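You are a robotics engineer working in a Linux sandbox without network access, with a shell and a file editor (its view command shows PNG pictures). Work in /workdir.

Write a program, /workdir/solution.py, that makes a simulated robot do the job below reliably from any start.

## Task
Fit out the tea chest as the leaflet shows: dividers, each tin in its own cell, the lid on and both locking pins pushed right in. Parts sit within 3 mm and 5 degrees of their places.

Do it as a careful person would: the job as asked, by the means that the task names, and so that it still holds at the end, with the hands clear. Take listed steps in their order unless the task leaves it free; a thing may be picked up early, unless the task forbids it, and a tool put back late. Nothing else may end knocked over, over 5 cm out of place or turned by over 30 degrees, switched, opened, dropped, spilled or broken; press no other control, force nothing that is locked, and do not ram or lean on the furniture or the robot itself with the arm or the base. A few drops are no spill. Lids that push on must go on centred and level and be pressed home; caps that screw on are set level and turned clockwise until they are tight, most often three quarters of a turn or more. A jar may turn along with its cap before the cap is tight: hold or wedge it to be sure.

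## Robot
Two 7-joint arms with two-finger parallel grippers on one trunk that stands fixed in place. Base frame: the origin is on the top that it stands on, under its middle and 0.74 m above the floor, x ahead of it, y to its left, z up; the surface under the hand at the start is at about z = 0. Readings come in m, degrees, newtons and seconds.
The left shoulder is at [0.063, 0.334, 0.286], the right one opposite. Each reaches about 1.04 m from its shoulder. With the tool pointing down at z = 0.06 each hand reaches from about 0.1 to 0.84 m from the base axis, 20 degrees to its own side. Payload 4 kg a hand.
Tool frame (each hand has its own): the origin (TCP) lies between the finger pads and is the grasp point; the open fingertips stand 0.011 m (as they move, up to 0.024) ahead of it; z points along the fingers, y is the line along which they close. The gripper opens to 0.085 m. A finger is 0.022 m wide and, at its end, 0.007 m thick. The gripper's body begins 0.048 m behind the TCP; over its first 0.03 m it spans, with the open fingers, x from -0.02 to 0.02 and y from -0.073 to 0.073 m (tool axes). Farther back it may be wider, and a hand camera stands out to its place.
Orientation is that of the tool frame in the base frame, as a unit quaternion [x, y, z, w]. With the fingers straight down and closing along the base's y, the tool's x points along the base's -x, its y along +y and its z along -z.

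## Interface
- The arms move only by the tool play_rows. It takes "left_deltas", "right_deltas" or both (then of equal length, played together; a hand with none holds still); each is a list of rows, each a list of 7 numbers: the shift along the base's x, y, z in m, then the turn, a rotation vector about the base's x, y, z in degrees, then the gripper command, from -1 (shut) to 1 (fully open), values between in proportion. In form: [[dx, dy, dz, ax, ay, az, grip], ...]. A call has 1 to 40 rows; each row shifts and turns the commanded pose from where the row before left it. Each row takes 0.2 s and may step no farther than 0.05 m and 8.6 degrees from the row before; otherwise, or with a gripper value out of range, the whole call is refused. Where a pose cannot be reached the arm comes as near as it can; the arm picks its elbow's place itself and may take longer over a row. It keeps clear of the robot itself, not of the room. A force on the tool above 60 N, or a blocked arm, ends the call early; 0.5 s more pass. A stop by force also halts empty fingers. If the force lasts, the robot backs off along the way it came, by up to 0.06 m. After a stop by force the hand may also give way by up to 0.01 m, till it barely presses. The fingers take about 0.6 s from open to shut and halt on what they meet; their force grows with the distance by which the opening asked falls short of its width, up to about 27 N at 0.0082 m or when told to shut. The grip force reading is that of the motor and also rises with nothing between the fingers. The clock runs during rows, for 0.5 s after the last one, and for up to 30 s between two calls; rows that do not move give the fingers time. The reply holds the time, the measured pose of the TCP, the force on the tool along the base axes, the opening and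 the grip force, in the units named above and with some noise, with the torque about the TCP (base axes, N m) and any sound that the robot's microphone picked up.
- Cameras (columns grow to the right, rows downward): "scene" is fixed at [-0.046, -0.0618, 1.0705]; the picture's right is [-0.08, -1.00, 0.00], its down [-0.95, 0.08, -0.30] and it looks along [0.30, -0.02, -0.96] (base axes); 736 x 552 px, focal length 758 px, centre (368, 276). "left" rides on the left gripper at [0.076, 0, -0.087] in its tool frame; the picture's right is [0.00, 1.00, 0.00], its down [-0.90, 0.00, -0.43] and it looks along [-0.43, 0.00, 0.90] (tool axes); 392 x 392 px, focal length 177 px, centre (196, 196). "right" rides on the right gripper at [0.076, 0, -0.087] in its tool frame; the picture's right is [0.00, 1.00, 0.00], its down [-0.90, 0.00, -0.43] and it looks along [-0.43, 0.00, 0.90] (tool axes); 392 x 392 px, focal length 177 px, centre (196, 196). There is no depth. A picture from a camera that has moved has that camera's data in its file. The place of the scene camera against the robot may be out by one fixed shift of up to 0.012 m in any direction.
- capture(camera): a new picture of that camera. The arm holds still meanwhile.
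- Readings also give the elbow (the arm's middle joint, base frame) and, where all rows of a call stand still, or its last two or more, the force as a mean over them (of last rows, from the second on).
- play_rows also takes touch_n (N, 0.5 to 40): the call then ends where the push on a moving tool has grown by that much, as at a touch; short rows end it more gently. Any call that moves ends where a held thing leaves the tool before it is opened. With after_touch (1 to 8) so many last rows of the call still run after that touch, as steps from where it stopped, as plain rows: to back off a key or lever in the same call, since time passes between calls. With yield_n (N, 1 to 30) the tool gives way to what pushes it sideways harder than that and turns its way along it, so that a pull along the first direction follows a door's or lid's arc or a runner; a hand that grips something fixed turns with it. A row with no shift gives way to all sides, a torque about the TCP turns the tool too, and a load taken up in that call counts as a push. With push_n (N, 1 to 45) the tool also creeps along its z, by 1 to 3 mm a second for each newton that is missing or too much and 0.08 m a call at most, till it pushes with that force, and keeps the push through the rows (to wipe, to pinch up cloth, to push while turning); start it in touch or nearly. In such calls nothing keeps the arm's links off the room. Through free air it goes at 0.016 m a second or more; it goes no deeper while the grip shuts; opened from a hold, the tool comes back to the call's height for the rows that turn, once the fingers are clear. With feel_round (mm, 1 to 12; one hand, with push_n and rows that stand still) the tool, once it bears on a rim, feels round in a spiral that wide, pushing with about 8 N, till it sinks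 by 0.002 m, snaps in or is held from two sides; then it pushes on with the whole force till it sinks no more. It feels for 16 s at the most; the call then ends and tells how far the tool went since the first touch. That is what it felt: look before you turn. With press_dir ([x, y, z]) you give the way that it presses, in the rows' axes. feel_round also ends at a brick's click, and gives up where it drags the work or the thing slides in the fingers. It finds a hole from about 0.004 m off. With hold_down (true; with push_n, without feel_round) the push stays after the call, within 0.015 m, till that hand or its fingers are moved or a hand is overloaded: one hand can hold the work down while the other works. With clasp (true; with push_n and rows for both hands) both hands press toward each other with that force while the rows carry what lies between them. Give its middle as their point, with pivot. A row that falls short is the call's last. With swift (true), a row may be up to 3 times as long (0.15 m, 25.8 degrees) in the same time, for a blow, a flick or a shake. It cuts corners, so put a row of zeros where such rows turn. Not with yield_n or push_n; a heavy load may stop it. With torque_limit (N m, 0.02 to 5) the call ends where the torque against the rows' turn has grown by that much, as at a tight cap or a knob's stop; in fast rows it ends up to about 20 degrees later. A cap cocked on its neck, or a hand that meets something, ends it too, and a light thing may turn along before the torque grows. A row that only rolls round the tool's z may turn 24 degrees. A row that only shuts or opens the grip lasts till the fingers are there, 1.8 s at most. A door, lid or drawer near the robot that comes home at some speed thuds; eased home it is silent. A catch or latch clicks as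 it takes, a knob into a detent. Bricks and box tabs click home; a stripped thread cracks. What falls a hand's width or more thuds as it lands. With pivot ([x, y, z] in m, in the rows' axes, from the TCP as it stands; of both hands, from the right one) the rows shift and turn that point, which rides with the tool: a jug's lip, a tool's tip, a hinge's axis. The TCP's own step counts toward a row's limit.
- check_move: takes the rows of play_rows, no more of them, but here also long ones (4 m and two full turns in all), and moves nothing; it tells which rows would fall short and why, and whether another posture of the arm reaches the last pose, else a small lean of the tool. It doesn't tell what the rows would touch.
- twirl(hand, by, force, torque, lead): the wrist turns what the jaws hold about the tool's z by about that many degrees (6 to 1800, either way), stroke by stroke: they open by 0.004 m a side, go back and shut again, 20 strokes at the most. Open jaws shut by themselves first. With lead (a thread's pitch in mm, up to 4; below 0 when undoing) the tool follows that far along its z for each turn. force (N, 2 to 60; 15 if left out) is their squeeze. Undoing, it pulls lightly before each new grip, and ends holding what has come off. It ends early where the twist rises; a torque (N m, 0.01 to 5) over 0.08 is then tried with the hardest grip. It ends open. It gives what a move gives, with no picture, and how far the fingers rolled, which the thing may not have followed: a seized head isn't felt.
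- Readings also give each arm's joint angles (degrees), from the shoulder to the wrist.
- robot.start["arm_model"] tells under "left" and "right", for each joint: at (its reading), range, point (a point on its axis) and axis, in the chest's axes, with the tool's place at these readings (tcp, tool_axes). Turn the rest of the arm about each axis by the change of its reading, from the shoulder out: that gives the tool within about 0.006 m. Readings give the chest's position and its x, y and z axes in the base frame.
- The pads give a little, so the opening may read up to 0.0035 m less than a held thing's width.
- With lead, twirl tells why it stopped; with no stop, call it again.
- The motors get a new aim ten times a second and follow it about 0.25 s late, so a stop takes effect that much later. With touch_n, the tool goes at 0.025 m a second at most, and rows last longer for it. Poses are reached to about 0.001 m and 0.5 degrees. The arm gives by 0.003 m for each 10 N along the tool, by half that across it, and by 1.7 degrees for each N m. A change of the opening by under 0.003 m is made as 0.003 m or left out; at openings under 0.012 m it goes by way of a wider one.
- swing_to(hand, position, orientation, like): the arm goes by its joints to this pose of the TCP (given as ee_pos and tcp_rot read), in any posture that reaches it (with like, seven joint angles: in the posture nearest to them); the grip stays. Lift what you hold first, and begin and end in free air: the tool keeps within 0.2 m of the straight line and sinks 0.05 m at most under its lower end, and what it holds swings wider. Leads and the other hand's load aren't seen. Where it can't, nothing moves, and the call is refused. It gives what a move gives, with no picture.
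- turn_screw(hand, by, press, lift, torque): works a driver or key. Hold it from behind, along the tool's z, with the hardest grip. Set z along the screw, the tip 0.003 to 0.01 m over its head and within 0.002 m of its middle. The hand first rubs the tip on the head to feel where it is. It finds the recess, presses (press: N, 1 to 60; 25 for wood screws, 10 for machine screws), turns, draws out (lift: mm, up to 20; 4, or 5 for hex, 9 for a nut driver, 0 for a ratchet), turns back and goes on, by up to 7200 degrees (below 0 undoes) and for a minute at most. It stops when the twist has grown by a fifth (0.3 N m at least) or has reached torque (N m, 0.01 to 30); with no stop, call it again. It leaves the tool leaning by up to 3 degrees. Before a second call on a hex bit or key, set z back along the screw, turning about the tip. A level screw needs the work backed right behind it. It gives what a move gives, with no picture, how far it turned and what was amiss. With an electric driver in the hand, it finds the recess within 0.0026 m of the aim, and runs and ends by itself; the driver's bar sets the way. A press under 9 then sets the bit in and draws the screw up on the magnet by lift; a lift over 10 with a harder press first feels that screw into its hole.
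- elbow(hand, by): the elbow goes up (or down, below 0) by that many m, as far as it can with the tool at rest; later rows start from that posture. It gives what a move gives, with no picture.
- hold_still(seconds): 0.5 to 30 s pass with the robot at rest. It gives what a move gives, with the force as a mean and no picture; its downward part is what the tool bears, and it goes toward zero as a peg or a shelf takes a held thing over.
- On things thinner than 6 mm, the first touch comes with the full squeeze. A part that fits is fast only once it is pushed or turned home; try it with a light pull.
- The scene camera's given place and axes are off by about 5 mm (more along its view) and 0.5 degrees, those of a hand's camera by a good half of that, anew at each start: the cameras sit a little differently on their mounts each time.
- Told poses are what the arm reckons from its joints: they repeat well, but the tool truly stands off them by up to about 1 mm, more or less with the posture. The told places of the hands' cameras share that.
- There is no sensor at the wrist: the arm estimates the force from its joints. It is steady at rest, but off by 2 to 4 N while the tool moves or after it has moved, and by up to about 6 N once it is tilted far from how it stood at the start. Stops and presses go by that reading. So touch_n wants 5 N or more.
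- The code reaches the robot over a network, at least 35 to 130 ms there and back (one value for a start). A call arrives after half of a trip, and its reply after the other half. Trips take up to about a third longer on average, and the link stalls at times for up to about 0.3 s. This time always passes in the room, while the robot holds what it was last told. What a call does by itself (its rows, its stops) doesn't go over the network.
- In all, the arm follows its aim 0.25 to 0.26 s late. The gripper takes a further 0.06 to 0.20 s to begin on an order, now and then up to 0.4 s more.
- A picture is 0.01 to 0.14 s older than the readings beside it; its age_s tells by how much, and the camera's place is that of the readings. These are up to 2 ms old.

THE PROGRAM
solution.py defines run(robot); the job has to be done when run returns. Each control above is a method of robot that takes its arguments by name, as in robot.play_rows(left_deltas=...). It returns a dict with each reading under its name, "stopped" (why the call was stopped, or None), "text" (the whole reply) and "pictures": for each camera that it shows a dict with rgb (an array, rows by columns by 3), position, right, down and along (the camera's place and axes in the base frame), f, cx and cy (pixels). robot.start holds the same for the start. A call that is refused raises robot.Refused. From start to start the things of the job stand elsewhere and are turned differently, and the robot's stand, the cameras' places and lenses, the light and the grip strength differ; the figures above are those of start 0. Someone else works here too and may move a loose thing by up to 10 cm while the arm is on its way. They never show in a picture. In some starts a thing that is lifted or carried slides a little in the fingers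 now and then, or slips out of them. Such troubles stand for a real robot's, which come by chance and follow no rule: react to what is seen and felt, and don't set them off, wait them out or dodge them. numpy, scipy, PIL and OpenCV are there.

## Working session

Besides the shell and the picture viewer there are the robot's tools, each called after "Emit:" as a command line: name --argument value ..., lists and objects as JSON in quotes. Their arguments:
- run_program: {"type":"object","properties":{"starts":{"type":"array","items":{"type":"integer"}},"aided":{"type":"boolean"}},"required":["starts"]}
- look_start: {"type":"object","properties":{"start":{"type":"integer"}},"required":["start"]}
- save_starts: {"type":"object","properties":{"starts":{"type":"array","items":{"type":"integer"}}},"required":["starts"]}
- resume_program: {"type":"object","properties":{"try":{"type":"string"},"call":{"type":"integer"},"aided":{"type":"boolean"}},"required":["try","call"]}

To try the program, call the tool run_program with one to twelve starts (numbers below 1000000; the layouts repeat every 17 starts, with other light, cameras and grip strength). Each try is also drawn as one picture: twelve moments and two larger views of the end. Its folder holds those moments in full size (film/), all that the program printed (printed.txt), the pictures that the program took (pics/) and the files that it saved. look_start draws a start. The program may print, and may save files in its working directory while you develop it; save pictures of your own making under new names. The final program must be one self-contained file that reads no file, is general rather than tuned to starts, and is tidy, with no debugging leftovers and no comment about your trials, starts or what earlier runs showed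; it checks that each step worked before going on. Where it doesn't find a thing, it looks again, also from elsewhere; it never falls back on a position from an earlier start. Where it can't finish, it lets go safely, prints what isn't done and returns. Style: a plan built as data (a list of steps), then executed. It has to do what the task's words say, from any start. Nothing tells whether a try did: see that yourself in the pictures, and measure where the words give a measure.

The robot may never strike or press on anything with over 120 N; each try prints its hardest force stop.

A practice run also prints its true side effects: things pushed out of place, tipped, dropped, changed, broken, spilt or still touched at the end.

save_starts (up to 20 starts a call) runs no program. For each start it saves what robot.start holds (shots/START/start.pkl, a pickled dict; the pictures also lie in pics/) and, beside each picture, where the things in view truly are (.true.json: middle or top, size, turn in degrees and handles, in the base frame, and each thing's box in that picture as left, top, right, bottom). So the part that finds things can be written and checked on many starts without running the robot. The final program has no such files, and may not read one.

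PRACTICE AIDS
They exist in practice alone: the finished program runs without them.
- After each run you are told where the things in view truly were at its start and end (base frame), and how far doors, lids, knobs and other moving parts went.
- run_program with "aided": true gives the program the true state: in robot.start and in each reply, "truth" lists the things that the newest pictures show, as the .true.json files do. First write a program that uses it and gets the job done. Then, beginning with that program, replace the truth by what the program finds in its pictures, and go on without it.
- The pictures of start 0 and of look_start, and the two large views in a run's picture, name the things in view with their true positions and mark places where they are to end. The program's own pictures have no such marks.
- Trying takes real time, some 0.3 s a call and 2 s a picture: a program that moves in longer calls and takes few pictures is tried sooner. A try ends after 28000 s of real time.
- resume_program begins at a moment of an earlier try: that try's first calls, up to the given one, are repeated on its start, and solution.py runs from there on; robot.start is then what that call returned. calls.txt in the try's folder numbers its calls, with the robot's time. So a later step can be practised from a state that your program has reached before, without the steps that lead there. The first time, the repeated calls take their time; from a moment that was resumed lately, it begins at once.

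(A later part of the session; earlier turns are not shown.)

```bash
cd /workdir && cat src/e_kin.py src/f_arm.py src/g_parts.py
```

```text
# ---------------------------------------------------------------- kinematics

def spin(axis, angles):
    """Rotation matrices about one axis, for an array of angles in radians."""
    K = np.cross(np.eye(3), axis)
    a = np.asarray(angles)[..., None, None]
    return np.eye(3) + np.sin(a) * K + (1 - np.cos(a)) * (K @ K)


def euler_zyz(R, sign):
    return np.stack([np.arctan2(sign * R[..., 1, 2], sign * R[..., 0, 2]),
                     sign * np.arccos(np.clip(R[..., 2, 2], -1, 1)),
                     np.arctan2(sign * R[..., 2, 1], -sign * R[..., 2, 0])], -1)


class Chain:
    """Forward and inverse kinematics of one arm. Joint angles are in degrees."""

    def __init__(self, model, origin):
        self.limits = np.array(model["range"], float)
        self.axes = unit(model["axis"])
        self.points = np.array(model["point"]) + origin
        rotation = Rotation.from_matrix(np.array(model["tool_axes"]).T).as_matrix()
        self.tool = pose(np.array(model["tcp"]) + origin, rotation)
        self.tool, self.points, self.axes = self.forward(-np.array(model["at"]))
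        self.signs = np.sign(self.axes[:, 1] + self.axes[:, 2])
        self.shoulder = np.r_[self.points[0, :2], self.points[1, 2]]
        self.upper, self.fore = np.diff(self.points[[1, 3, 5], 2])
        self.hand = self.tool[2, 3] - self.points[5, 2]

    def forward(self, q):
        """The tool's pose and each joint's point and axis, for any array of postures."""
        q = np.radians(q)
        R = np.broadcast_to(np.eye(3), q.shape[:-1] + (3, 3))
        t = np.zeros(q.shape[:-1] + (3,))
        points, axes = [], []
        for j in range(7):
            points.append(R @ self.points[j] + t)
            axes.append(R @ self.axes[j])
            R = R @ spin(self.axes[j], q[..., j])
            t = points[-1] - R @ self.points[j]
        T = np.zeros(q.shape[:-1] + (4, 4))
        T[..., :3, :3] = R @ self.tool[:3, :3]
        T[..., :3, 3] = R @ self.tool[:3, 3] + t
        T[..., 3, 3] = 1
        return T, np.stack(points, -2), np.stack(axes, -2)

    def settle(self, q, T, steps=4):
        """The postures nearest to q that reach the poses T, and the distance left."""
        for _ in range(steps):
            now, points, axes = self.forward(q)
            D = T[..., :3, :3] @ np.swapaxes(now[..., :3, :3], -1, -2)
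            angle = 0.5 * (D[..., [2, 0, 1], [1, 2, 0]] - D[..., [1, 2, 0], [2, 0, 1]])
            error = np.concatenate([T[..., :3, 3] - now[..., :3, 3], 0.3 * angle], -1)
            Jt = np.concatenate([np.cross(axes, now[..., None, :3, 3] - points), 0.3 * axes], -1)
            gram = np.swapaxes(Jt, -1, -2) @ Jt + 1e-4 * np.eye(6)
            q = q + np.degrees(Jt @ np.linalg.solve(gram, error[..., None]))[..., 0]
        return q, np.linalg.norm(error, axis=-1)

    def postures(self, T, swivels):
        """Postures for the poses T: one for each elbow swivel and shoulder branch."""
        T = T[..., None, :, :]
        span = T[..., :3, 3] - self.hand * T[..., :3, 2] - self.shoulder
        d = np.clip(np.linalg.norm(span, axis=-1, keepdims=True), 0.15, self.upper + self.fore - 0.002)
        n = unit(span)
        along = (self.upper ** 2 - self.fore ** 2 + d ** 2) / (2 * d)
        up = unit(EZ - n * n[..., 2:])
        psi = np.radians(swivels)[:, None]
        elbow = along * n + np.sqrt(self.upper ** 2 - along ** 2) * (np.cos(psi) * up + np.sin(psi) * np.cross(n, up))
        z, fore = unit(elbow), unit(d * n - elbow)
        y = unit(np.cross(z, fore))
        upper = np.stack([np.cross(y, z), y, z], -1)
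        bend = np.arccos(np.clip((z * fore).sum(-1), -1, 1))
        wrist = np.swapaxes(upper @ spin(EY, bend), -1, -2) @ T[..., :3, :3] @ self.tool[:3, :3].T
        q = np.concatenate([np.concatenate([euler_zyz(upper, s), bend[..., None], euler_zyz(wrist, 1)], -1)
                            for s in (1, -1)], -2)
        return np.degrees(q) * self.signs

    def slack(self, q):
        """Degrees left to the nearest joint limit."""
        return np.minimum(q - self.limits[:, 0], self.limits[:, 1] - q).min(-1)


# ---------------------------------------------------------------- moving one arm

SWIVELS = np.array([0.0, 15, -15, 30, -30, 48, -48])
JOINT_WEIGHTS = np.array([1.0, 1.0, 0.7, 0.7, 0.4, 0.4, 0.25])
PARKED = np.array([0.0, -12, 0, 50, 0, 62, 0])
FOLDS = ((10, 90, 80), (-15, 115, 80), (-12, 50, 80), (-13, 135, 60), (-45, 110, 75))
CLUTTER_TOP, CRUISE = 0.09, 0.106
LINK_RADII = np.array([0.05, 0.05, 0.05, 0.07, 0.048, 0.045, 0.045, 0.062])


class Slipped(Setback):
    """The held part has left the fingers."""


class Arm:
    """One arm: its readings, its plain moves and its routes past the obstacles."""

    def __init__(self, robot, name, readings):
        self.robot, self.name, self.readings = robot, name, readings
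        self.chain = Chain(robot.start["arm_model"][name], np.array(robot.start["chest position"]))
        self.side = np.sign(self.chain.shoulder[1])
        self.aim, self.opening = self.T, FULL_GAP
        self.load, self.least_gap = None, 0.0
        self.trail = [self.q]
        shoulder = self.chain.shoulder
        self.column = [capsule(shoulder * (1, 1, 0), shoulder, 0.05), capsule(shoulder - 0.03 * EZ, shoulder, 0.07)]

    def read(self, key):
        return np.array(self.readings[f"{self.name}_{key}"], float)

    @property
    def q(self):
        return self.read("joint angles")

    @property
    def T(self):
        return pose(self.read("ee_pos"), Rotation.from_quat(self.read("tcp_rot")).as_matrix())

    @property
    def gap(self):
        return float(self.read("finger_gap"))

    @property
    def parked(self):
        return np.r_[(PARKED * self.chain.signs)[:6], self.q[6]]

    def links(self, q):
        points = self.chain.forward(q)[1]
        return self.column + [capsule(points[1], points[3], 0.06), capsule(points[3], points[5], 0.055)]

    def body(self, q, gap=FULL_GAP):
        """The whole arm in a posture, as an obstacle for the other one."""
        return self.links(q) + moved(self.chain.forward(q)[0], PALM + finger_boxes(gap))

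    def balls(self):
        """The hand with what it holds, in the tool frame."""
        balls = hand_balls(self.gap)
        return balls if self.load is None else np.vstack([balls, self.load])

    # ---- plain moves

    def call(self, control, **arguments):
        reply = getattr(self.robot, control)(**arguments)
        self.readings.update({key: value for key, value in reply.items() if key.startswith(HANDS)})
        self.aim, stopped = self.T, reply["stopped"]
        if self.load is not None and (self.gap < self.least_gap or "left the tool" in (stopped or "")):
            self.load = None
            raise Slipped("it slipped out of the fingers")
        return stopped

    def rows(self, shift, rotation, step, sway):
        count = int(max(2, np.ceil(np.linalg.norm(shift) / step), np.ceil(np.linalg.norm(rotation) / 5)))
        k = np.arange(count + 1)[:, None]
        path = k / count * shift
        if sway:
            round_line = np.c_[np.cos(k * np.pi / 4), np.sin(k * np.pi / 4)] @ aimed(shift)[:, :2].T
            path += sway * np.minimum(1, np.minimum(k, count - k) / 3) * round_line
        rest = [*(np.array(rotation) / count), 2 * self.opening / FULL_GAP - 1]
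        return [[float(value) for value in (*row, *rest)] for row in np.diff(path, axis=0)]

    def shift(self, shift, rotation=(0, 0, 0), step=0.02, sway=0.0, **guards):
        """A move by so much, straight or swaying round its line. Returns why it was stopped, if it was.

        The tool comes to rest a little off its aim each time, so the aim is reckoned over several moves.
        """
        turned = Rotation.from_rotvec(rotation, degrees=True).as_matrix() @ self.aim[:3, :3]
        expected, rows = pose(self.aim[:3, 3] + shift, turned), self.rows(shift, rotation, step, sway)
        for i in range(0, len(rows), 40):
            stopped = self.call("play_rows", **{f"{self.name}_deltas": rows[i:i + 40]}, **guards)
            if stopped:
                return stopped
        length, angle = apart(expected, self.T)
        if length < 1.5 * MM and angle < 1:
            self.aim = expected @ twist(0.45 * untwist(inv(expected) @ self.T))
        return None

    def move(self, T, **guards):
        rotation = Rotation.from_matrix(T[:3, :3] @ self.aim[:3, :3].T).as_rotvec(degrees=True)
        return self.shift(T[:3, 3] - self.aim[:3, 3], rotation, **guards)

    def go(self, T, **guards):
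        """A straight move through what should be free air, repeated until the tool is there."""
        for _ in range(3):
            if self.move(T, **guards):
                raise Setback(f"the {self.name} hand met something")
            length, angle = apart(self.aim, T)
            if length < 0.45 * MM and angle < 0.25:
                return
        if length > 2 * MM or angle > 1.5:
            raise Setback(f"the {self.name} hand fell short of its aim")

    def rise(self):
        """Lifts the hand straight up until it is over everything on the table."""
        height = CRUISE - lowest(self.T, self.balls())
        if height > 2 * MM:
            self.shift(height * EZ)

    def set_gap(self, gap):
        self.opening = float(np.clip(gap, 0, FULL_GAP))
        self.shift(np.zeros(3))

    def swing(self, q, splits=2):
        """Goes to a posture by the joints, in halves if the way is long or refused. False if that fails too."""
        T, halfway = self.chain.forward(q)[0], (self.q + q) / 2
        if np.abs(q - self.q)[:6].max() > 65:
            return self.swing(halfway, splits) and self.swing(q, splits)
        try:
            stopped = self.call("swing_to", hand=self.name, position=T[:3, 3].tolist(),
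                                orientation=Rotation.from_matrix(T[:3, :3]).as_quat().tolist(), like=q.tolist())
        except self.robot.Refused:
            return splits > 0 and self.swing(halfway, splits - 1) and self.swing(q, splits - 1)
        if stopped:
            raise Setback(f"the {self.name} arm was stopped on its way")
        self.trail = self.trail[-9:] + [self.q]
        return np.abs(q - self.q).max() < 30

    # ---- postures and routes

    def link_room(self, q, walls):
        """The clearance of the upper arm and the forearm."""
        points = self.chain.forward(q)[1]
        shoulder, elbow, wrist = (points[..., j, None, :] for j in (1, 3, 5))
        t = np.array([0.25, 0.5, 0.75, 1.0])[:, None]
        fore = elbow + t * (wrist - elbow)
        centres = np.concatenate([shoulder + t * (elbow - shoulder), fore], -2)
        return np.minimum(clearance(centres, LINK_RADII, walls), clearance(fore, LINK_RADII[4:], self.column))

    def postures(self, tracks, walls):
        """For each track of poses, the best posture at its first pose and how awkward the track is.

        The elbow keeps its swivel along a track. A track that cannot be followed costs infinity.
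        """
        tracks = np.asarray(tracks)
        q = self.chain.postures(tracks, SWIVELS)
        span = np.linalg.norm(tracks[..., :3, 3] - self.chain.hand * tracks[..., :3, 2] - self.chain.shoulder, axis=-1)
        slack = self.chain.slack(q).min(1)
        fit = (slack > 4) & (np.abs(q[..., 2]) < 125).all(1) & (np.abs(np.diff(q, axis=1)) < 70).all((1, 3))
        stretch = self.chain.upper + self.chain.fore - span.max(1)[:, None]
        fit &= stretch > 0.012
        room = np.zeros(fit.shape)
        if fit.any():
            room[fit] = self.link_room(np.swapaxes(q, 1, 2)[fit], walls).min(1)
        wrist_slack = 175 - np.abs(q[..., 6]).max(1)
        cost = (np.maximum(0, 16 - slack) / 12 + np.maximum(0, 30 - wrist_slack) / 30 + (0.04 - room) * 30
                + np.tile(np.abs(SWIVELS), 2) / 60 + np.abs(q[:, 0, :, 2]) / 150
                + np.maximum(0, 15 - q[..., 5].min(1)) / 20 + np.maximum(0, 0.03 - stretch) * 60)
        cost = np.where(fit & (room > 0.012), cost, np.inf)
        best, each = cost.argmin(1), np.arange(len(tracks))
        return q[each, 0, best], cost[each, best]

    def effort(self, q, start=None):
        return np.linalg.norm((q - (self.q if start is None else start)) * JOINT_WEIGHTS, axis=-1) / 100

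    def room(self, q, walls, things):
        """The clearance of the whole arm in each of some postures."""
        hand = room_for(self.chain.forward(q)[0], self.balls(), walls + things + self.column, 0.025)
        return np.minimum(hand, self.link_room(q, walls))

    def waypoints(self, ends):
        """Postures by way of which one end may be reached from the other."""
        T = self.chain.forward(ends)[0]
        inward = unit((self.chain.shoulder + (0.35, -0.1 * self.side, 0) - T[:, :3, 3]) * (1, 1, 0))
        postures = []
        for height, pull in ((0.03, 0), (0.07, 0.02), (0.12, 0.06), (0.2, 0.12)):
            high = self.chain.settle(ends, pose(height * EZ + pull * inward) @ T, 8)[0]
            middle = high.mean(0)
            postures += [*high, self.chain.settle(middle, raised(self.chain.forward(middle)[0], height), 8)[0]]
        for (lean, bend, nod), swing in product(FOLDS, (0, 0.5, 1)):
            ready = np.array([0, lean, 0, bend, 0, nod, 0]) * self.chain.signs
            postures += [np.r_[swing * end[0], ready[1:6], end[6]] for end in ends]
        chance = np.random.default_rng(0)
        between = ends[0] + chance.uniform(size=(40, 1)) * (ends[1] - ends[0])
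        postures = np.vstack([postures, self.trail, between + chance.normal(0, 22, between.shape)])
        return postures[self.chain.slack(postures) > 2]

    def route(self, goal, walls, things):
        """The shortest chain of postures that leads to the goal with room to spare, or None."""
        ends = np.array([self.q, goal])
        vias = self.waypoints(ends)
        stops = np.vstack([ends, vias[self.room(vias, walls, things) > 0.018]])
        needs = np.minimum(0.012, self.room(stops, walls, things) - 2 * MM)
        lengths, clear = self.effort(stops[:, None], stops) + 0.15, set()
        for _ in range(600):
            onward, path = dijkstra(lengths, indices=1, return_predecessors=True)[1], [0]
            if onward[0] < 0:
                break
            while path[-1] != 1:
                path.append(onward[path[-1]])
            for a, b in sorted(set(zip(path, path[1:])) - clear):
                count = 3 + int(np.abs((stops[b] - stops[a]) * np.maximum(JOINT_WEIGHTS, 0.5)).max() / 2)
                if self.room(np.linspace(stops[a], stops[b], count), walls, things).min() < needs[[a, b]].min():
                    lengths[a, b] = lengths[b, a] = np.inf
                    break
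                clear.add((a, b))
            else:
                return stops[path[1:]]
        return None

    def travel(self, goal, walls, things):
        """Swings to a posture. False where there is no route or the robot refuses it."""
        stops = self.route(goal, walls, things)
        return stops is not None and all(self.swing(q) for q in stops)


# ---------------------------------------------------------------- the parts and the plan

class Grip(NamedTuple):
    T: np.ndarray  # the tool in the part's frame
    width: float
    cost: float
    by_feel: bool  # the fingertips first feel for what the part lies on
    give: float  # how much less than the width the shut fingers may read


def pinches(tip, closing, approach, width, cost=0.0, by_feel=False, give=3.6):
    """The tool, either way round, with the ends of its pads on both sides of a point. All in mm."""
    place = np.multiply(tip, MM) - approach * fingertip(width * MM)
    return [Grip(pose(place, np.array([np.cross(y, approach), y, approach]).T), width * MM, cost, by_feel, give * MM)
            for y in (closing, -closing)]


def leaning(closing, angle):
    return turn(closing, angle) @ -EZ


def end_grips(x):
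    """Grips that leave a divider's middle free: across its edges from either side, and by its faces."""
    across = [pinches(((x + off) * end, 1.3 * side, 0), EZ, side * EY, 40, abs(off) / 20, True, 1.2)
              for off, end, side in product((0, 14, -10), (1, -1), (1, -1))]
    faces = [pinches((x * end, 0, z), EY, leaning(EY, angle), 4.6, 0.5) for end in (1, -1)
             for z, angles in ((6, range(-60, 61, 30)), (-6, (120, 150, -150, -120))) for angle in angles]
    return [grip for pair in across + faces for grip in pair]


TIN_GRIPS = [grip for closing, width in ((EX, 47), (EY, 37)) for angle in range(-180, 180, 15)
             for height, cost in ((21.5, 0.5), (17.5, 0), (6, 0), (-6, 0), (-17.5, 0.2))
             if abs(angle) < 35 and height > 10 or abs(angle) > 20 and height < 20
             for grip in pinches((0, 0, height), closing, leaning(closing, angle), width, cost)]
TIN_GRIPS += [grip for approach in (turn(EZ, angle) @ EX for angle in range(0, 360, 15))
              for grip in pinches(0 * approach, EZ, approach, 63, 0.5)]
DIVIDER_GRIPS = [grip for angle in range(-45, 46, 15) for height, cost in ((4, 0), (9, 0.5))
                 for grip in pinches((0, 0, height), EY, leaning(EY, angle), 4.6, cost)]
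LID_GRIPS = [grip for closing in (turn(EZ, yaw) @ EY for yaw in range(0, 180, 30)) for angle in (0, 15, -15)
             for grip in pinches((0, 0, 54), closing, leaning(closing, angle), 26, abs(angle) / 15)]
PIN_GRIPS = [grip._replace(cost=angle / 10 + 3 * (grip.T[0, 0] < 0)) for angle in (0, 10)
             for grip in pinches((13.5, 0, -2.5), EY, leaning(EY, angle), 12, by_feel=True, give=1.0)]


class Kind(NamedTuple):
    """How one kind of part is found and fitted. Directions and poses are in its own frame."""
    shape: Shape
    heights: tuple  # at which its middle is sought
    lookalikes: np.ndarray  # poses that a first fit may have mistaken for the right one
    freedom: np.ndarray = LOOSE
    seated_freedom: np.ndarray = LOOSE
    slack: float = 4  # a smaller tilt than this is taken for none
    face: np.ndarray = 0 * EY  # the normal of a face that should not be seen edge-on
    way_up: Callable = None  # from a pose and sights; below zero if the part lies the other way up
    rival: Shape = None  # another part of the same colour
    holder: list = []  # the rack or cradle that it comes in
    racked_height: float = 0.0  # at which it is taken to stand upright unless the pictures clearly speak against it
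    grips: list = []
    passing_grips: list = []  # from which the other hand can take it over
    openings: tuple = (18 * MM, 9 * MM)  # how much wider than the part the fingers come to it
    blind_strokes: int = 0  # how many are tried before the other camera measures the part in the fingers
    way_out: np.ndarray = EZ
    stroke: float = 0.06  # from outside its place to home
    mouth: tuple = (0.05, 0.036)  # how far short of home it may catch, in stages
    sways: tuple = (0, 0, 0.8 * MM, 1.2 * MM, 1.6 * MM)  # through that stretch, stroke by stroke
    inside: float = 0.013  # this near to home it cannot have caught on the way in
    firm: float = 16  # newtons that press it home
    push_point: tuple = (0, 0, 0)  # for the shut fingertips, in mm


QUARTER_TURNS = pose(R=[LEVEL, turn(EZ, 90)])
# A divider may be mistaken for one that is slid along it, swung about one of its long edges, or the other way up.
SLID_OR_SWUNG = np.vstack([pose(np.outer(np.arange(-70, 71, 10) * MM, EX))]
                          + [[pose(z * EZ, turn(EX, angle)) @ pose(-z * EZ) for angle in range(20, 360, 20)]
                             for z in (0.02, -0.02)])
SLID_OR_SWUNG = np.vstack([SLID_OR_SWUNG, flipped(SLID_OR_SWUNG)])
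SLID_FLAT = np.vstack([pose((x, y, 0)) @ QUARTER_TURNS for x, y in product(np.arange(-75, 76, 15) * MM, repeat=2)])
JOGGED = np.vstack([pose(shift) @ np.vstack([QUARTER_TURNS, flipped(QUARTER_TURNS)])
                    for shift in product((0, -8 * MM, 8 * MM), repeat=3)])
# A pin may be mistaken for one that is turned about its head or its middle, or that stands up or lies down.
SPUN = np.array([pose(x * EX, turn(EY, pitch) @ turn(EZ, yaw)) @ pose(-x * EX)
                 for x, pitch, yaw in product((0.0075, 0.0015), (0, -90, 90), range(0, 360, 20)) if pitch <= 0 or not yaw])
THE_CHEST = Kind(CHEST, (0.035,), QUARTER_TURNS, FLAT)
LONG = Kind(LONG_DIVIDER, (0.006, 0.022, 0.04), SLID_OR_SWUNG, slack=1.5, face=EY,
            way_up=lambda T, sights: notches(LONG_SLOTS, T, sights) + 0.1, rival=SHORT_DIVIDER,
            holder=[block((44 * end, -23, -29), (56 * end, 23, -8)) for end in (1, -1)],
            racked_height=0.029, grips=DIVIDER_GRIPS, passing_grips=end_grips(55), push_point=(0, 0, 20))
SHORT = LONG._replace(shape=SHORT_DIVIDER, rival=LONG_DIVIDER, passing_grips=end_grips(52),
                      way_up=lambda T, sights: notches(SHORT_SLOTS, T, sights) + 0.1)
TEA_TIN = Kind(TIN, (0.025, 0.044, 0.062, 0.071), JOGGED,
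               way_up=lid_uppermost, grips=TIN_GRIPS, blind_strokes=1, push_point=(0, 0, TIN_HALF[2]))
THE_LID = Kind(LID, (0.04, 0.07), SLID_FLAT, slack=2, grips=LID_GRIPS, openings=(26 * MM,), stroke=0.04,
               mouth=(0.02, 0.01), inside=0.006, push_point=(0, 0, KNOB_TOP))
LOCKING_PIN = Kind(PIN, (0.006, 0.018), SPUN, ON_ITS_SIDE, IN_ITS_HOLE, 14,
                   holder=[block((2, -12, -19), (13, 12, -PIN_RADIUS))], racked_height=0.019,
                   grips=PIN_GRIPS, openings=(7 * MM,), blind_strokes=3, way_out=EX, stroke=0.018, mouth=(13.5 * MM, 7.5 * MM, 1.5 * MM),
                   sways=(0.8 * MM, 1.2 * MM, 1.6 * MM), inside=3.5 * MM, firm=10, push_point=(PIN_HEAD + 11, 0, -7))

Step = namedtuple("Step", "name kind colour place")


def in_chest(x, y, z, yaw):
    """A pose in the chest's frame, from mm: x runs from the brass plate to the back, y to the left."""
    return pose(np.multiply((x, y, z), MM), turn(EZ, yaw))


def tin_step(colour, x, y):
    return Step(f"{colour} tin", TEA_TIN, colour, in_chest(x, y, CHEST_FLOOR + TIN_HALF[2], 90))


# In the leaflet's order. The outer tins of a row go in first, which leaves room for the fingers.
PLAN = [
    Step("back long divider", LONG, "maple", in_chest(22.5, 0, CHEST_FLOOR + 20, 90)),
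    Step("front long divider", LONG, "maple", in_chest(-22.5, 0, CHEST_FLOOR + 20, 90)),
    Step("left short divider", SHORT, "maple", in_chest(0, 27.5, CHEST_FLOOR + 20, 0)),
    Step("right short divider", SHORT, "maple", in_chest(0, -27.5, CHEST_FLOOR + 20, 0)),
    tin_step("red", 45, 55), tin_step("yellow", 45, -55), tin_step("blue", 45, 0),
    tin_step("green", 0, 55), tin_step("orange", 0, -55), tin_step("black", 0, 0),
    tin_step("purple", -45, 55), tin_step("pink", -45, -55), tin_step("white", -45, 0),
    Step("lid", THE_LID, "walnut", in_chest(0, 0, LID_SEAT, 0)),
    Step("left pin", LOCKING_PIN, "ivory", in_chest(0, LID_HALF[1], LID_SEAT + HOLE_HEIGHT, 90)),
    Step("right pin", LOCKING_PIN, "ivory", in_chest(0, -LID_HALF[1], LID_SEAT + HOLE_HEIGHT, -90)),
]
# The pins fit loosely, so work on one may shake the other out.
LOOK_AGAIN = ["left pin", "right pin"]


class Part:
    """A thing of the job and where it is believed to be: on the table, in a hand or in the chest."""

    def __init__(self, step):
        self.name, self.kind, self.colour, self.place = step
        self.shape = self.kind.shape
        self.carrier, self.local = None, None
        self.decoys = []  # places at which it was sought in vain

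    @property
    def T(self):
        return self.local if self.carrier is None else self.carrier.T @ self.local

    @property
    def middle(self):
        return apply(self.T, self.shape.middle)

    @property
    def boxes(self):
        return [] if self.local is None else moved(self.T, self.shape.solids)

    def believe(self, T, carrier=None):
        self.carrier, self.local = carrier, T if carrier is None else inv(carrier.T) @ T
```

```bash
cd /workdir && cat src/h_bench.py
```

```text
# ---------------------------------------------------------------- looking at the bench

# The room as seen from the chest, and the areas in which the two things at the back of the table are sought.
WALLS = [block((400, -900, -100), (600, 900, 1500)), block((-900, -800, -100), (900, -595, 1500))]
OFF_THE_TABLE = [block((-1500, -900, -100), (-385, 1500, 0)), block((-1500, 590, -100), (900, 1500, 0))]
WORK_AREA = np.array([(-0.37, -0.57), (0.33, 0.58)])
LEAFLET_AREA = np.array([(0.165, -0.13), (0.22, 0.17)])
STAND_AREA = np.array([(0.22, -0.49), (0.35, -0.3)])
CLUTTER = block((-2, -2, -1), (2, 2, CLUTTER_TOP), 1)
TABLE = block((-2, -2, -1), (2, 2, 0), 1)
MAT_TOP = MAT_HEIGHT * MM
PLATE = patch(14, [(-78.5, z) for z in (16, 19, 22)], -EY)[:, :3] @ turn(EZ, 90)

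BEARINGS = np.array([EZ] + [turn(EZ, azimuth) @ turn(EY, slant) @ EZ for slant in (18, 35, 50, 65)
                            for azimuth in range(0, 360, 30)])
SPOTS = np.array([(0, -0.25), (0.4, -0.2), (-0.4, -0.2), (0, -0.55), (0, 0.05)])
SPOT_COSTS = np.array([0, 0.3, 0.3, 0.3, 0.3])
CAMERA_TURNS = np.array([[[aimed(-bearing) @ turn(EZ, roll) @ aimed([*spot, 1]).T for roll in range(0, 360, 30)]
                          for spot in SPOTS] for bearing in BEARINGS])


def degrees_from(direction):
    return np.degrees(np.arccos(np.clip(BEARINGS @ unit(direction), -1, 1)))


def unlike(views, point):
    """A cost for each bearing that is close to one of these views."""
    return sum((np.maximum(0, 48 - degrees_from(view.bearing(point))) / 8 for view in views), np.zeros(len(BEARINGS)))


def edge_on(part, views):
    """A cost for each bearing that shows a flat part by its edge, or by the same face as one of these views."""
    normal = part.T[:3, :3] @ part.kind.face
    facing = BEARINGS @ normal
    shown = [facing * (view.bearing(part.middle) @ normal) > 0 for view in views]
    return 8 * np.maximum(0, 0.4 - np.abs(facing)) + 2 * np.sum(shown, 0)


def doubt(points, decoys):
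    """Halves the credit of each point for every time that a closer look found nothing there."""
    return 0.5 ** sum(np.linalg.norm((points - decoy)[..., :2], axis=-1) < 0.03 for decoy in decoys)


def grid(lo, hi, step):
    x, y = np.meshgrid(*(np.arange(a, b, step) for a, b in zip(lo, hi)))
    return np.c_[x.ravel(), y.ravel(), np.zeros(x.size)]


class Bench:
    """The arms, their cameras and what they have seen."""

    def __init__(self, robot):
        self.robot = robot
        readings = {key: value for key, value in robot.start.items() if key.startswith(HANDS)}
        self.arms = [Arm(robot, name, readings) for name in HANDS]
        self.cameras = {arm: Camera(inv(arm.T) @ told_pose(robot.start["pictures"][arm.name])) for arm in self.arms}
        self.chest = Part(Step("chest", THE_CHEST, "walnut", np.eye(4)))
        self.parts = [Part(step) for step in PLAN]
        self.lid = next(part for part in self.parts if part.kind is THE_LID)
        self.furniture = [block((450, -900, 0), (900, 900, 280))]
        self.backdrop, self.bystanders, self.fixtures, self.mats = [], [], [], []
        self.area = np.array([(0.0, -0.6), (0.6, 0.6)])
        self.lifted = set()  # the colours of parts that may have fallen on top of something
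        self.surveys = 0

    def other(self, arm):
        return self.arms[1 - self.arms.index(arm)]

    def by_distance(self, point):
        return sorted(self.arms, key=lambda arm: abs(arm.chain.shoulder[1] - point[1]))

    def things(self, *left_out):
        return [box for part in [self.chest, *self.parts] if part not in left_out for box in part.boxes]

    def walls(self, arm, parked=False, give=0.0):
        """All that an arm must keep well clear of; the other arm counts as it stands, or as parked.

        The furniture is taken to be smaller all round by the give.
        """
        other = self.other(arm)
        furniture = [box._replace(radius=-give) for box in self.furniture]
        return furniture + MAST + other.body(other.parked if parked else other.q, other.gap)

    # ---- getting about

    def travel(self, arm, q):
        held = [part for part in self.parts if part.carrier is arm]
        return arm.travel(q, self.walls(arm), self.things(*held) + [CLUTTER])

    def park(self, arm):
        """Takes an arm out of the way; where there is no route, it first goes back the way it came."""
        if np.abs(arm.q - arm.parked).max() < 8:
            return
        arm.rise()
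        for earlier in arm.trail[::-1]:
            if self.travel(arm, arm.parked):
                return
            self.travel(arm, earlier)
        raise Setback(f"the {arm.name} arm finds no way out")

    def capture(self, arm):
        picture = self.robot.capture(camera=arm.name)["pictures"][arm.name]
        other = self.other(arm)
        blockers = self.backdrop + MAST + other.body(other.q, other.gap) + arm.links(arm.q)
        return View(picture, self.cameras[arm], arm.T, arm.gap, blockers)

    def look(self, arm, point, reach, costs, subject=None, spot_costs=SPOT_COSTS):
        """Pictures a point from about so far, along the cheapest clear bearing. None if the arm cannot."""
        if arm.opening < FULL_GAP:
            arm.rise()
            arm.set_gap(FULL_GAP)
        walls = self.walls(arm)
        eyes = point + np.multiply.outer(reach * np.array([1, 1.3]), BEARINGS)
        marks = point + np.vstack([np.zeros(3), CORNERS[1::2] * 12 * MM])
        marks = np.broadcast_to(marks[:, None, None], (len(marks), *eyes.shape))
        costs = costs + 5 * hidden(marks, eyes, walls + arm.column + self.things(subject)).mean(0) + [[0], [0.8]]
        poses = pose(eyes[:, :, None, None], CAMERA_TURNS) @ inv(self.cameras[arm].mount)
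        costs = (costs[..., None, None] + spot_costs[:, None]).repeat(poses.shape[3], -1).ravel()
        poses = poses.reshape(-1, 4, 4)
        costs = costs + tilt(poses) / 45 + apart(arm.T, poses)[1] / 250
        costs[lowest(poses, arm.balls()[::4]) < CRUISE] = np.inf
        order = np.argsort(costs)[:np.isfinite(costs).sum()]
        for batch in np.array_split(order, 1 + len(order) // 250)[:8]:
            q, awkward = arm.postures(poses[batch, None], walls)
            total = costs[batch] + awkward + arm.effort(q)
            clear = (i for i in np.argsort(total)[:np.isfinite(total).sum()]
                     if room_for(poses[batch[i]], arm.balls(), walls + self.things() + arm.column) > 0.018)
            for i in islice(clear, 4):
                if self.travel(arm, arm.chain.settle(q[i], poses[batch[i]])[0]):
                    return self.capture(arm)
        return None

    def screened(self, part, reach):
        """A cost for each bearing from which other things hide some of a part."""
        box, eyes = part.boxes[0], part.middle + reach * BEARINGS
        corners = np.broadcast_to(apply(box.T, 0.9 * CORNERS * box.half)[:, None], (len(CORNERS), *eyes.shape))
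        return 4 * hidden(corners, eyes, self.things(part)).mean(0)

    def look_with_either(self, arms, point, reach, costs, subject=None):
        for arm in arms:
            self.park(self.other(arm))
            view = self.look(arm, point, reach, costs, subject)
            if view:
                return view
        return None

    # ---- telling things in pictures

    def sights(self, part, views):
        return [Sight(view, part.colour, self.things(part)) for view in views]

    def grounds(self, part, points):
        """Under each of some points, the table and the top of whatever a part may have fallen on there."""
        ground = table = np.reshape(points, (-1, 3)) * (1, 1, 0)
        for below, top in ((self.chest, CHEST_RIM - 4), (self.lid, LID_HEIGHT)):
            if part.colour in self.lifted and below is not part and below.boxes:
                over = distance(Box(below.T, np.array([0.1, 0.115, 1])), table) < 0
                ground = np.vstack([ground, table[over] + (below.T[2, 3] + top * MM) * EZ])
        return ground

    def seeds(self, part, sights, area, count, decoys):
        """The likeliest places of a part's middle."""
        girth = part.shape.girth
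        ground = self.grounds(part, grid(*area, np.clip(0.6 * girth, 4 * MM, 15 * MM)))
        points = np.vstack([ground + height * EZ for height in part.kind.heights])
        points = points[least_distance(self.things(part) + self.backdrop + MAST, points) > min(0.7 * girth, 0.012)]
        if part.colour == "white":
            scores = votes(sights, [dark_print(sight) for sight in sights], points, 0.6 * girth)
        else:
            scores = votes(sights, [sight.likeness for sight in sights], points, girth)
        return peaks(points, scores * doubt(points, decoys), max(1.7 * girth, 0.02), count)

    def merit(self, part, found, sights):
        """How well a fit is borne out by its edges, its colour and its print."""
        merit = found.support * np.sqrt(filled(part.shape, found.T, sights))
        if part.kind is TEA_TIN:
            merit *= min(1.0, (0.25 if part.colour == "white" else 0.6) + 2 * abs(lettering(found.T, sights)))
        return merit

    def rested(self, part, found, sights):
        """A fit set square on what lies under it, unless the pictures clearly speak against that."""
        shape = part.shape
        T = settled(shape, found.T, max(9, part.kind.slack))
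        surface = apply(T, np.vstack([shape.edges.points, shape.hull[:, :3]]))
        foot = surface[surface[:, 2] < surface[:, 2].min() + 0.2 * MM]
        foot = np.c_[0.8 * foot + 0.2 * foot.mean(0), np.zeros(len(foot))]
        drops = np.arange(-4 * MM, np.clip(shape.girth, 7 * MM, 15 * MM), 0.2 * MM)
        free = room_for(raised(np.eye(4), -drops), foot, self.things(part) + self.fixtures + self.mats + [TABLE]) > 0
        if np.abs(T[2, :3]).max() < 0.9999 or free.all() or not free[0]:
            return found
        poses = scattered(raised(T, -drops[free.argmin()]), 2 * MM)
        level = fit(shape, poses, sights, SEARCH[3:], prior_along(T[:3, :3], FLAT))[0]
        return level if weight(level) > 0.75 * weight(found) - 15 else found

    def refine(self, part, poses, sights):
        """The best fit that grows from some poses, or None if it is another part or clashes with one."""
        shape, kind = part.shape, part.kind
        stages = SEARCH[2:] if kind is LOCKING_PIN else SEARCH
        first = fit(shape, poses, sights, stages, kind.freedom)[0]
        poses = first.T @ kind.lookalikes
        found = max(first, fit(shape, poses, sights, SEARCH[2:], kind.freedom)[0], key=weight)
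        if kind.rival and weight(fit(kind.rival, poses, sights, SEARCH[2:], kind.freedom)[0]) > weight(found):
            return None
        if kind.racked_height:
            racked = fit(shape, scattered(levelled(found.T, kind.racked_height), shape.girth / 2), sights, SEARCH[2:], FLAT)[0]
            found = racked if weight(racked) > 0.7 * weight(found) else found
        found = self.rested(part, found, sights)
        if kind.way_up and kind.way_up(found.T, sights) < 0:
            found = self.rested(part, fit(shape, flipped(found.T), sights, POLISH, kind.freedom)[0], sights)
        core = apply(found.T, shape.core)
        clashes = least_distance(self.things(part) + MAST, core).min() < -1 * MM
        if clashes or least_distance(self.bystanders, core * (1, 1, 0)).max() < 0:
            return None
        return found._replace(T=settled(shape, found.T, kind.slack))

    def recognise(self, part, views, area, count, least, decoys=()):
        """Seeks a part in an area of the table. Its pose, or None if nothing has the least merit."""
        sights = self.sights(part, views)
        as_it_came = part.kind.holder and not self.fixtures
        rests = part.shape.rests
        shape = part.shape._replace(rests=rests[rests[:, 2, 2] > 0.99] if as_it_came else rests)
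        starts = [guesses(shape, self.grounds(part, seed)) for seed in self.seeds(part, sights, area, count, decoys)]
        if part.boxes:
            starts.insert(0, np.vstack([part.T[None], guesses(shape, self.grounds(part, part.middle))]))
        best = None
        for poses in starts:
            found = self.refine(part, poses, sights)
            if not found:
                continue
            enough = min(1.0, found.seen / (24000 * part.shape.girth))
            merit = self.merit(part, found, sights) * enough * doubt(found.T[:3, 3], decoys)
            if merit > least:
                best, least = found.T, merit
            if best is not None and least > SURE:
                break
        return best

    def around(self, part):
        return np.clip(part.middle[:2] + [[-0.15], [0.15]], *self.area)

    def track(self, part, views, stages=POLISH, freedom=LOOSE):
        """Fits a part where it is believed to be. Returns the fit and its merit."""
        sights = self.sights(part, views)
        found = fit(part.shape, part.T, sights, stages, np.minimum(freedom, part.kind.freedom))[0]
        return found, self.merit(part, found, sights)

    def measure(self, part, views):
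        """Corrects what is believed of a part by a little."""
        found = self.rested(part, self.track(part, views)[0], self.sights(part, views))
        part.believe(settled(part.shape, found.T, part.kind.slack), part.carrier)

    # ---- the chest

    def find_chest(self):
        """Finds the chest from high up, and with it the walls and the room that the leaflet may take."""
        for arm in self.arms:
            x, _, z = arm.T[:3, 3]
            arm.shift(max(0, 0.36 - z) * EZ, step=0.04)
            arm.shift(min(0, 0.4 - x) * EX, step=0.04)
        views = [self.capture(arm) for arm in self.arms]
        for y in (0, 0.15, -0.15, 0.35, -0.35):
            point = np.array([0.27, y, 0.03])
            view = self.look_with_either(self.by_distance(point), point, 0.42, degrees_from(EZ) / 10)
            views = views[-3:] + [view] if view else views
            T = self.recognise(self.chest, views, self.area, 4, 0.2)
            if T is not None:
                break
        else:
            raise Setback("the chest is nowhere to be seen")
        self.chest.believe(levelled(nearest(T @ CHEST.symmetries, np.eye(4)), 0))
        origin = pose(self.chest.T[:3, 3])
        self.area = WORK_AREA + origin[:2, 3]
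        self.furniture = moved(origin, WALLS)
        for y in LEAFLET_AREA[:, 1]:
            self.furniture += moved(origin @ pose((LEAFLET_AREA[0, 0], y, 0)), LEAFLET.solids)

    def circle_chest(self, arm, start):
        """Views from all round the chest, which show it in different parts of the picture."""
        views = []
        for i, azimuth in enumerate(range(start, start + 360, 45)):
            bearing = turn(EZ, arm.side * azimuth) @ turn(EY, (18, 40)[i % 2]) @ EZ
            spot_costs = 2.0 * (np.arange(len(SPOTS)) != (1, 0, 2, 3)[i % 4])
            views.append(self.look(arm, self.chest.middle, 0.21, degrees_from(bearing) / 12, self.chest, spot_costs))
        return [view for view in views if view]

    def calibrate(self, arm):
        """Learns how a camera sits on its hand from views all round the chest, and finds the chest's front."""
        self.park(self.other(arm))
        for start in (0, 30, 60):
            self.cameras[arm].correction = np.eye(4)
            views = self.circle_chest(arm, start)
            if len(views) > 3:
                self.follow_chest(views[-2:])
                T, support = calibrate(self.cameras[arm], CHEST, self.chest.T, self.sights(self.chest, views))
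                if support > 0.3:
                    break
        else:
            raise Setback("the views of the chest do not agree")
        ways = levelled(T, 0) @ CHEST.symmetries
        brass = [colour_share("brass", apply(T, PLATE), -T[:3, 0], views) for T in ways]
        self.chest.believe(ways[int(brass[1] > brass[0] + 0.4)])
        return views

    def follow_chest(self, views):
        """Brings the chest's place up to date, if these views show enough of it."""
        chest, lid = self.chest, self.lid
        shape, own = (SHUT_CHEST, [chest, lid]) if lid.carrier is chest else (CHEST, [chest])
        sights = [Sight(view, chest.colour, self.things(*own)) for view in views]
        found = fit(shape, chest.T, sights, SEARCH[3:], FLAT)[0]
        if found.seen < 150:
            return
        shifted = fit(shape, scattered(chest.T, 4 * MM), sights, SEARCH[3:], FLAT)[0]
        if weight(shifted) > 1.25 * max(weight(found), 20):
            found = shifted
        if found.support < 0.2:
            turns = [turn(EZ, heading(chest.T) + yaw) for yaw in range(-45, 46, 15)]
            others = self.things(chest, *[part for part in self.parts if part.carrier is chest])
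            found = fit(shape, pose(grid(*self.around(chest), 0.025)[:, None], turns),
                        [Sight(view, chest.colour, others) for view in views], SEARCH, FLAT)[0]
        if found.support > 0.2:
            chest.believe(levelled(found.T, 0))

    # ---- what stands about

    def find_level(self, shape, colour, area, yaws, views):
        """Seeks a large thing that stands flat on the table. Its boxes, or none."""
        poses = pose(grid(*area, 0.022)[:, None], [turn(EZ, yaw) for yaw in yaws])
        found = fit(shape, poses, [Sight(view, colour, self.things()) for view in views], SEARCH, FLAT)[0]
        return moved(found.T, shape.solids) if found.support > 0.18 else []

    def find_bystander(self, shape, colour, area, views):
        """Finds a thing at the back of the table, with more views from other sides until it shows."""
        area = area + self.chest.T[:2, 3]
        middle = np.r_[area.mean(0), 0.03]
        for azimuth in (180, 130, 230):
            costs = degrees_from(turn(EZ, azimuth) @ turn(EY, 35) @ EZ) / 15
            views = views + [self.look_with_either(self.by_distance(middle), middle, 0.28, costs)]
            boxes = self.find_level(shape, colour, area, (-10, 0, 10), [view for view in views if view])
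            if boxes:
                return boxes
        return []

    def find_furniture(self, views):
        """Finds the leaflet and the cruet stand, and with them all that is not to be searched."""
        origin = pose(self.chest.T[:3, 3])
        stand = self.find_bystander(CRUET_STAND, "white", STAND_AREA, views)
        leaflet = self.find_bystander(LEAFLET, "walnut", LEAFLET_AREA, views)
        if leaflet:
            self.furniture = moved(origin, WALLS) + leaflet[:1]
        feet = [Box(pose(arm.chain.shoulder * (1, 1, 0)), np.array([0.06, 0.06, 0.004])) for arm in self.arms]
        self.bystanders = leaflet[1:] + stand
        self.backdrop = self.furniture + self.bystanders + moved(origin, OFF_THE_TABLE) + feet

    def find_mats(self, views):
        """The mats on either side of the chest, as boxes."""
        points = grid(*self.area, 0.015) + MAT_TOP * EZ
        green = points[shown_share(points, [Sight(view, "mat", self.things()) for view in views]) > 0.5]
        mats = []
        for side in (1, -1):
            own = green[side * (green[:, 1] - self.chest.T[1, 3]) > 0, :2]
            if len(own) > 40:
                middle = np.percentile(own, (3, 97), axis=0).mean(0)
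                mats += self.find_level(MAT, "mat", (middle - 0.044, middle + 0.05), range(0, 180, 15), views)
        return mats

    # ---- the loose parts

    def survey(self, wanted=None, known=None):
        """Looks over the whole table, each time from other places, and seeks the loose parts anew."""
        (x0, y0), (x1, y1) = self.area
        bearing = turn(EZ, 130 * self.surveys) @ turn(EY, 25 * bool(self.surveys)) @ EZ
        self.surveys += 1
        views = []
        for arm in self.arms:
            self.park(self.other(arm))
            for along, out in ((0.65, 0.2), (0.65, 0.62), (0.45, 0.75), (0.25, 0.62), (0.25, 0.2)):
                point = np.array([x0 + along * (x1 - x0), (y0 + y1 + arm.side * out * (y1 - y0)) / 2, 0.03])
                views.append(self.look(arm, point, 0.31, degrees_from(bearing) / 15))
        views = [view for view in views if view]
        self.follow_chest(views)
        loose = {part: part.T for part in self.parts if part.carrier is None and part is not known}
        for part in loose:
            part.believe(None)
        for part in sorted(loose, key=lambda part: (part.colour in ("white", "ivory"), -part.shape.girth)):
            count, least = (24, 0.06) if part is wanted else (14, 0.11)
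            part.believe(loose[part])
            part.believe(self.recognise(part, views, self.area, count, least, part.decoys))
        self.mats = self.find_mats(views) or self.mats

    def take_stock(self):
        """Finds the chest and the parts, and notes the racks and cradles in which these stand."""
        self.find_chest()
        self.find_furniture([view for arm in self.arms for view in self.calibrate(arm)])
        while self.surveys < 3 and not all(part.boxes for part in self.parts):
            self.survey()
        self.fixtures = self.bystanders + [box for part in self.parts if part.boxes for box in
                                           moved(levelled(part.T, part.kind.racked_height), part.kind.holder)]

    def let_fall(self, part):
        """Takes a part that has left the fingers to lie on the first thing below it."""
        poses = raised(part.T, -np.linspace(0, lowest(part.T, part.shape.hull), 30))
        landed = room_for(poses, part.shape.hull, self.things(part) + [TABLE]) < MM
        part.believe(poses[landed.argmax()])

    def openness(self, part, points):
        """The ground under some points, how far that is from a mat's edge, and how far from other things."""
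        outside = least_distance([Box(mat.T, mat.half + EZ) for mat in self.mats], points)
        ground = points * (1, 1, 0) + np.outer(outside < 0, MAT_TOP * EZ)
        others = self.things(part) + self.fixtures + self.backdrop + MAST
        return ground, np.abs(outside), least_distance(others, ground + 0.015 * EZ)

    def locate(self, part):
        """Looks at a part from near by, until views from different sides agree. Returns those views."""
        views = []
        for _ in range(10):
            if not part.boxes:
                self.survey(part)
                views = []
                if not part.boxes:
                    raise Setback("it is nowhere to be seen")
            middle = part.middle
            reach = 0.15 + 0.7 * np.abs(part.shape.hull[:, :2]).max() + 0.02 * (part.kind is TEA_TIN)
            costs = unlike(views, middle) + edge_on(part, views[-1:]) + self.screened(part, reach)
            if part.kind is TEA_TIN and len(views) > 1:
                costs += np.minimum(*(degrees_from(s * part.T[:3, 2]) for s in (1, -1))) / 20
            view = self.look_with_either(self.by_distance(middle), middle, reach, costs, part)
            views = views[-2:] + [view] if view else views
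            if view and len(views) < 2:
                continue
            if view and np.linalg.norm(middle - self.chest.middle) < 0.16:
                self.follow_chest(views)
            T = self.recognise(part, views, self.around(part), 4, 0.15) if view else None
            if T is None:
                if len(views) > 2 or not view:
                    part.decoys.append(middle)
                    part.believe(None)
                continue
            part.believe(T)
            views = [view for view in views if self.bears_out(view, part)] if self.bears_out(views[-1], part) else []
            if np.linalg.norm(part.middle - middle) < 0.04 and self.enough(part, views):
                self.refresh(part, views)
                return views
        raise Setback("no two views of it agree")

    def enough(self, part, views):
        """Whether views that agree on a part are enough: three are, and two if they show it clearly."""
        if len(views) != 2:
            return len(views) > 2
        if part.kind is TEA_TIN:
            return lettering(part.T, self.sights(part, views)) > 0.12
        return self.track(part, views)[1] > 0.33

    def bears_out(self, view, part, if_hidden=False):
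        found, merit = self.track(part, [view], POLISH[2:], HARDLY_TURNED)
        if found.seen < 5000 * part.shape.girth and merit < 0.09:
            return if_hidden
        shift = apply(found.T, part.shape.middle) - part.middle
        return merit > 0.09 and np.linalg.norm(np.cross(shift, view.bearing(part.middle))) < 4 * MM

    def refresh(self, subject, views):
        """Checks that the neighbours of a part still are where they were."""
        for part in self.parts:
            if part is subject or part.carrier or not part.boxes or np.linalg.norm(part.middle - subject.middle) > 0.2:
                continue
            found, merit = self.track(part, views)
            if merit < 0.13 and found.seen > 100:
                T = self.recognise(part, views, self.around(part), 3, 0.17)
                part.believe(part.T if T is None else T)
```

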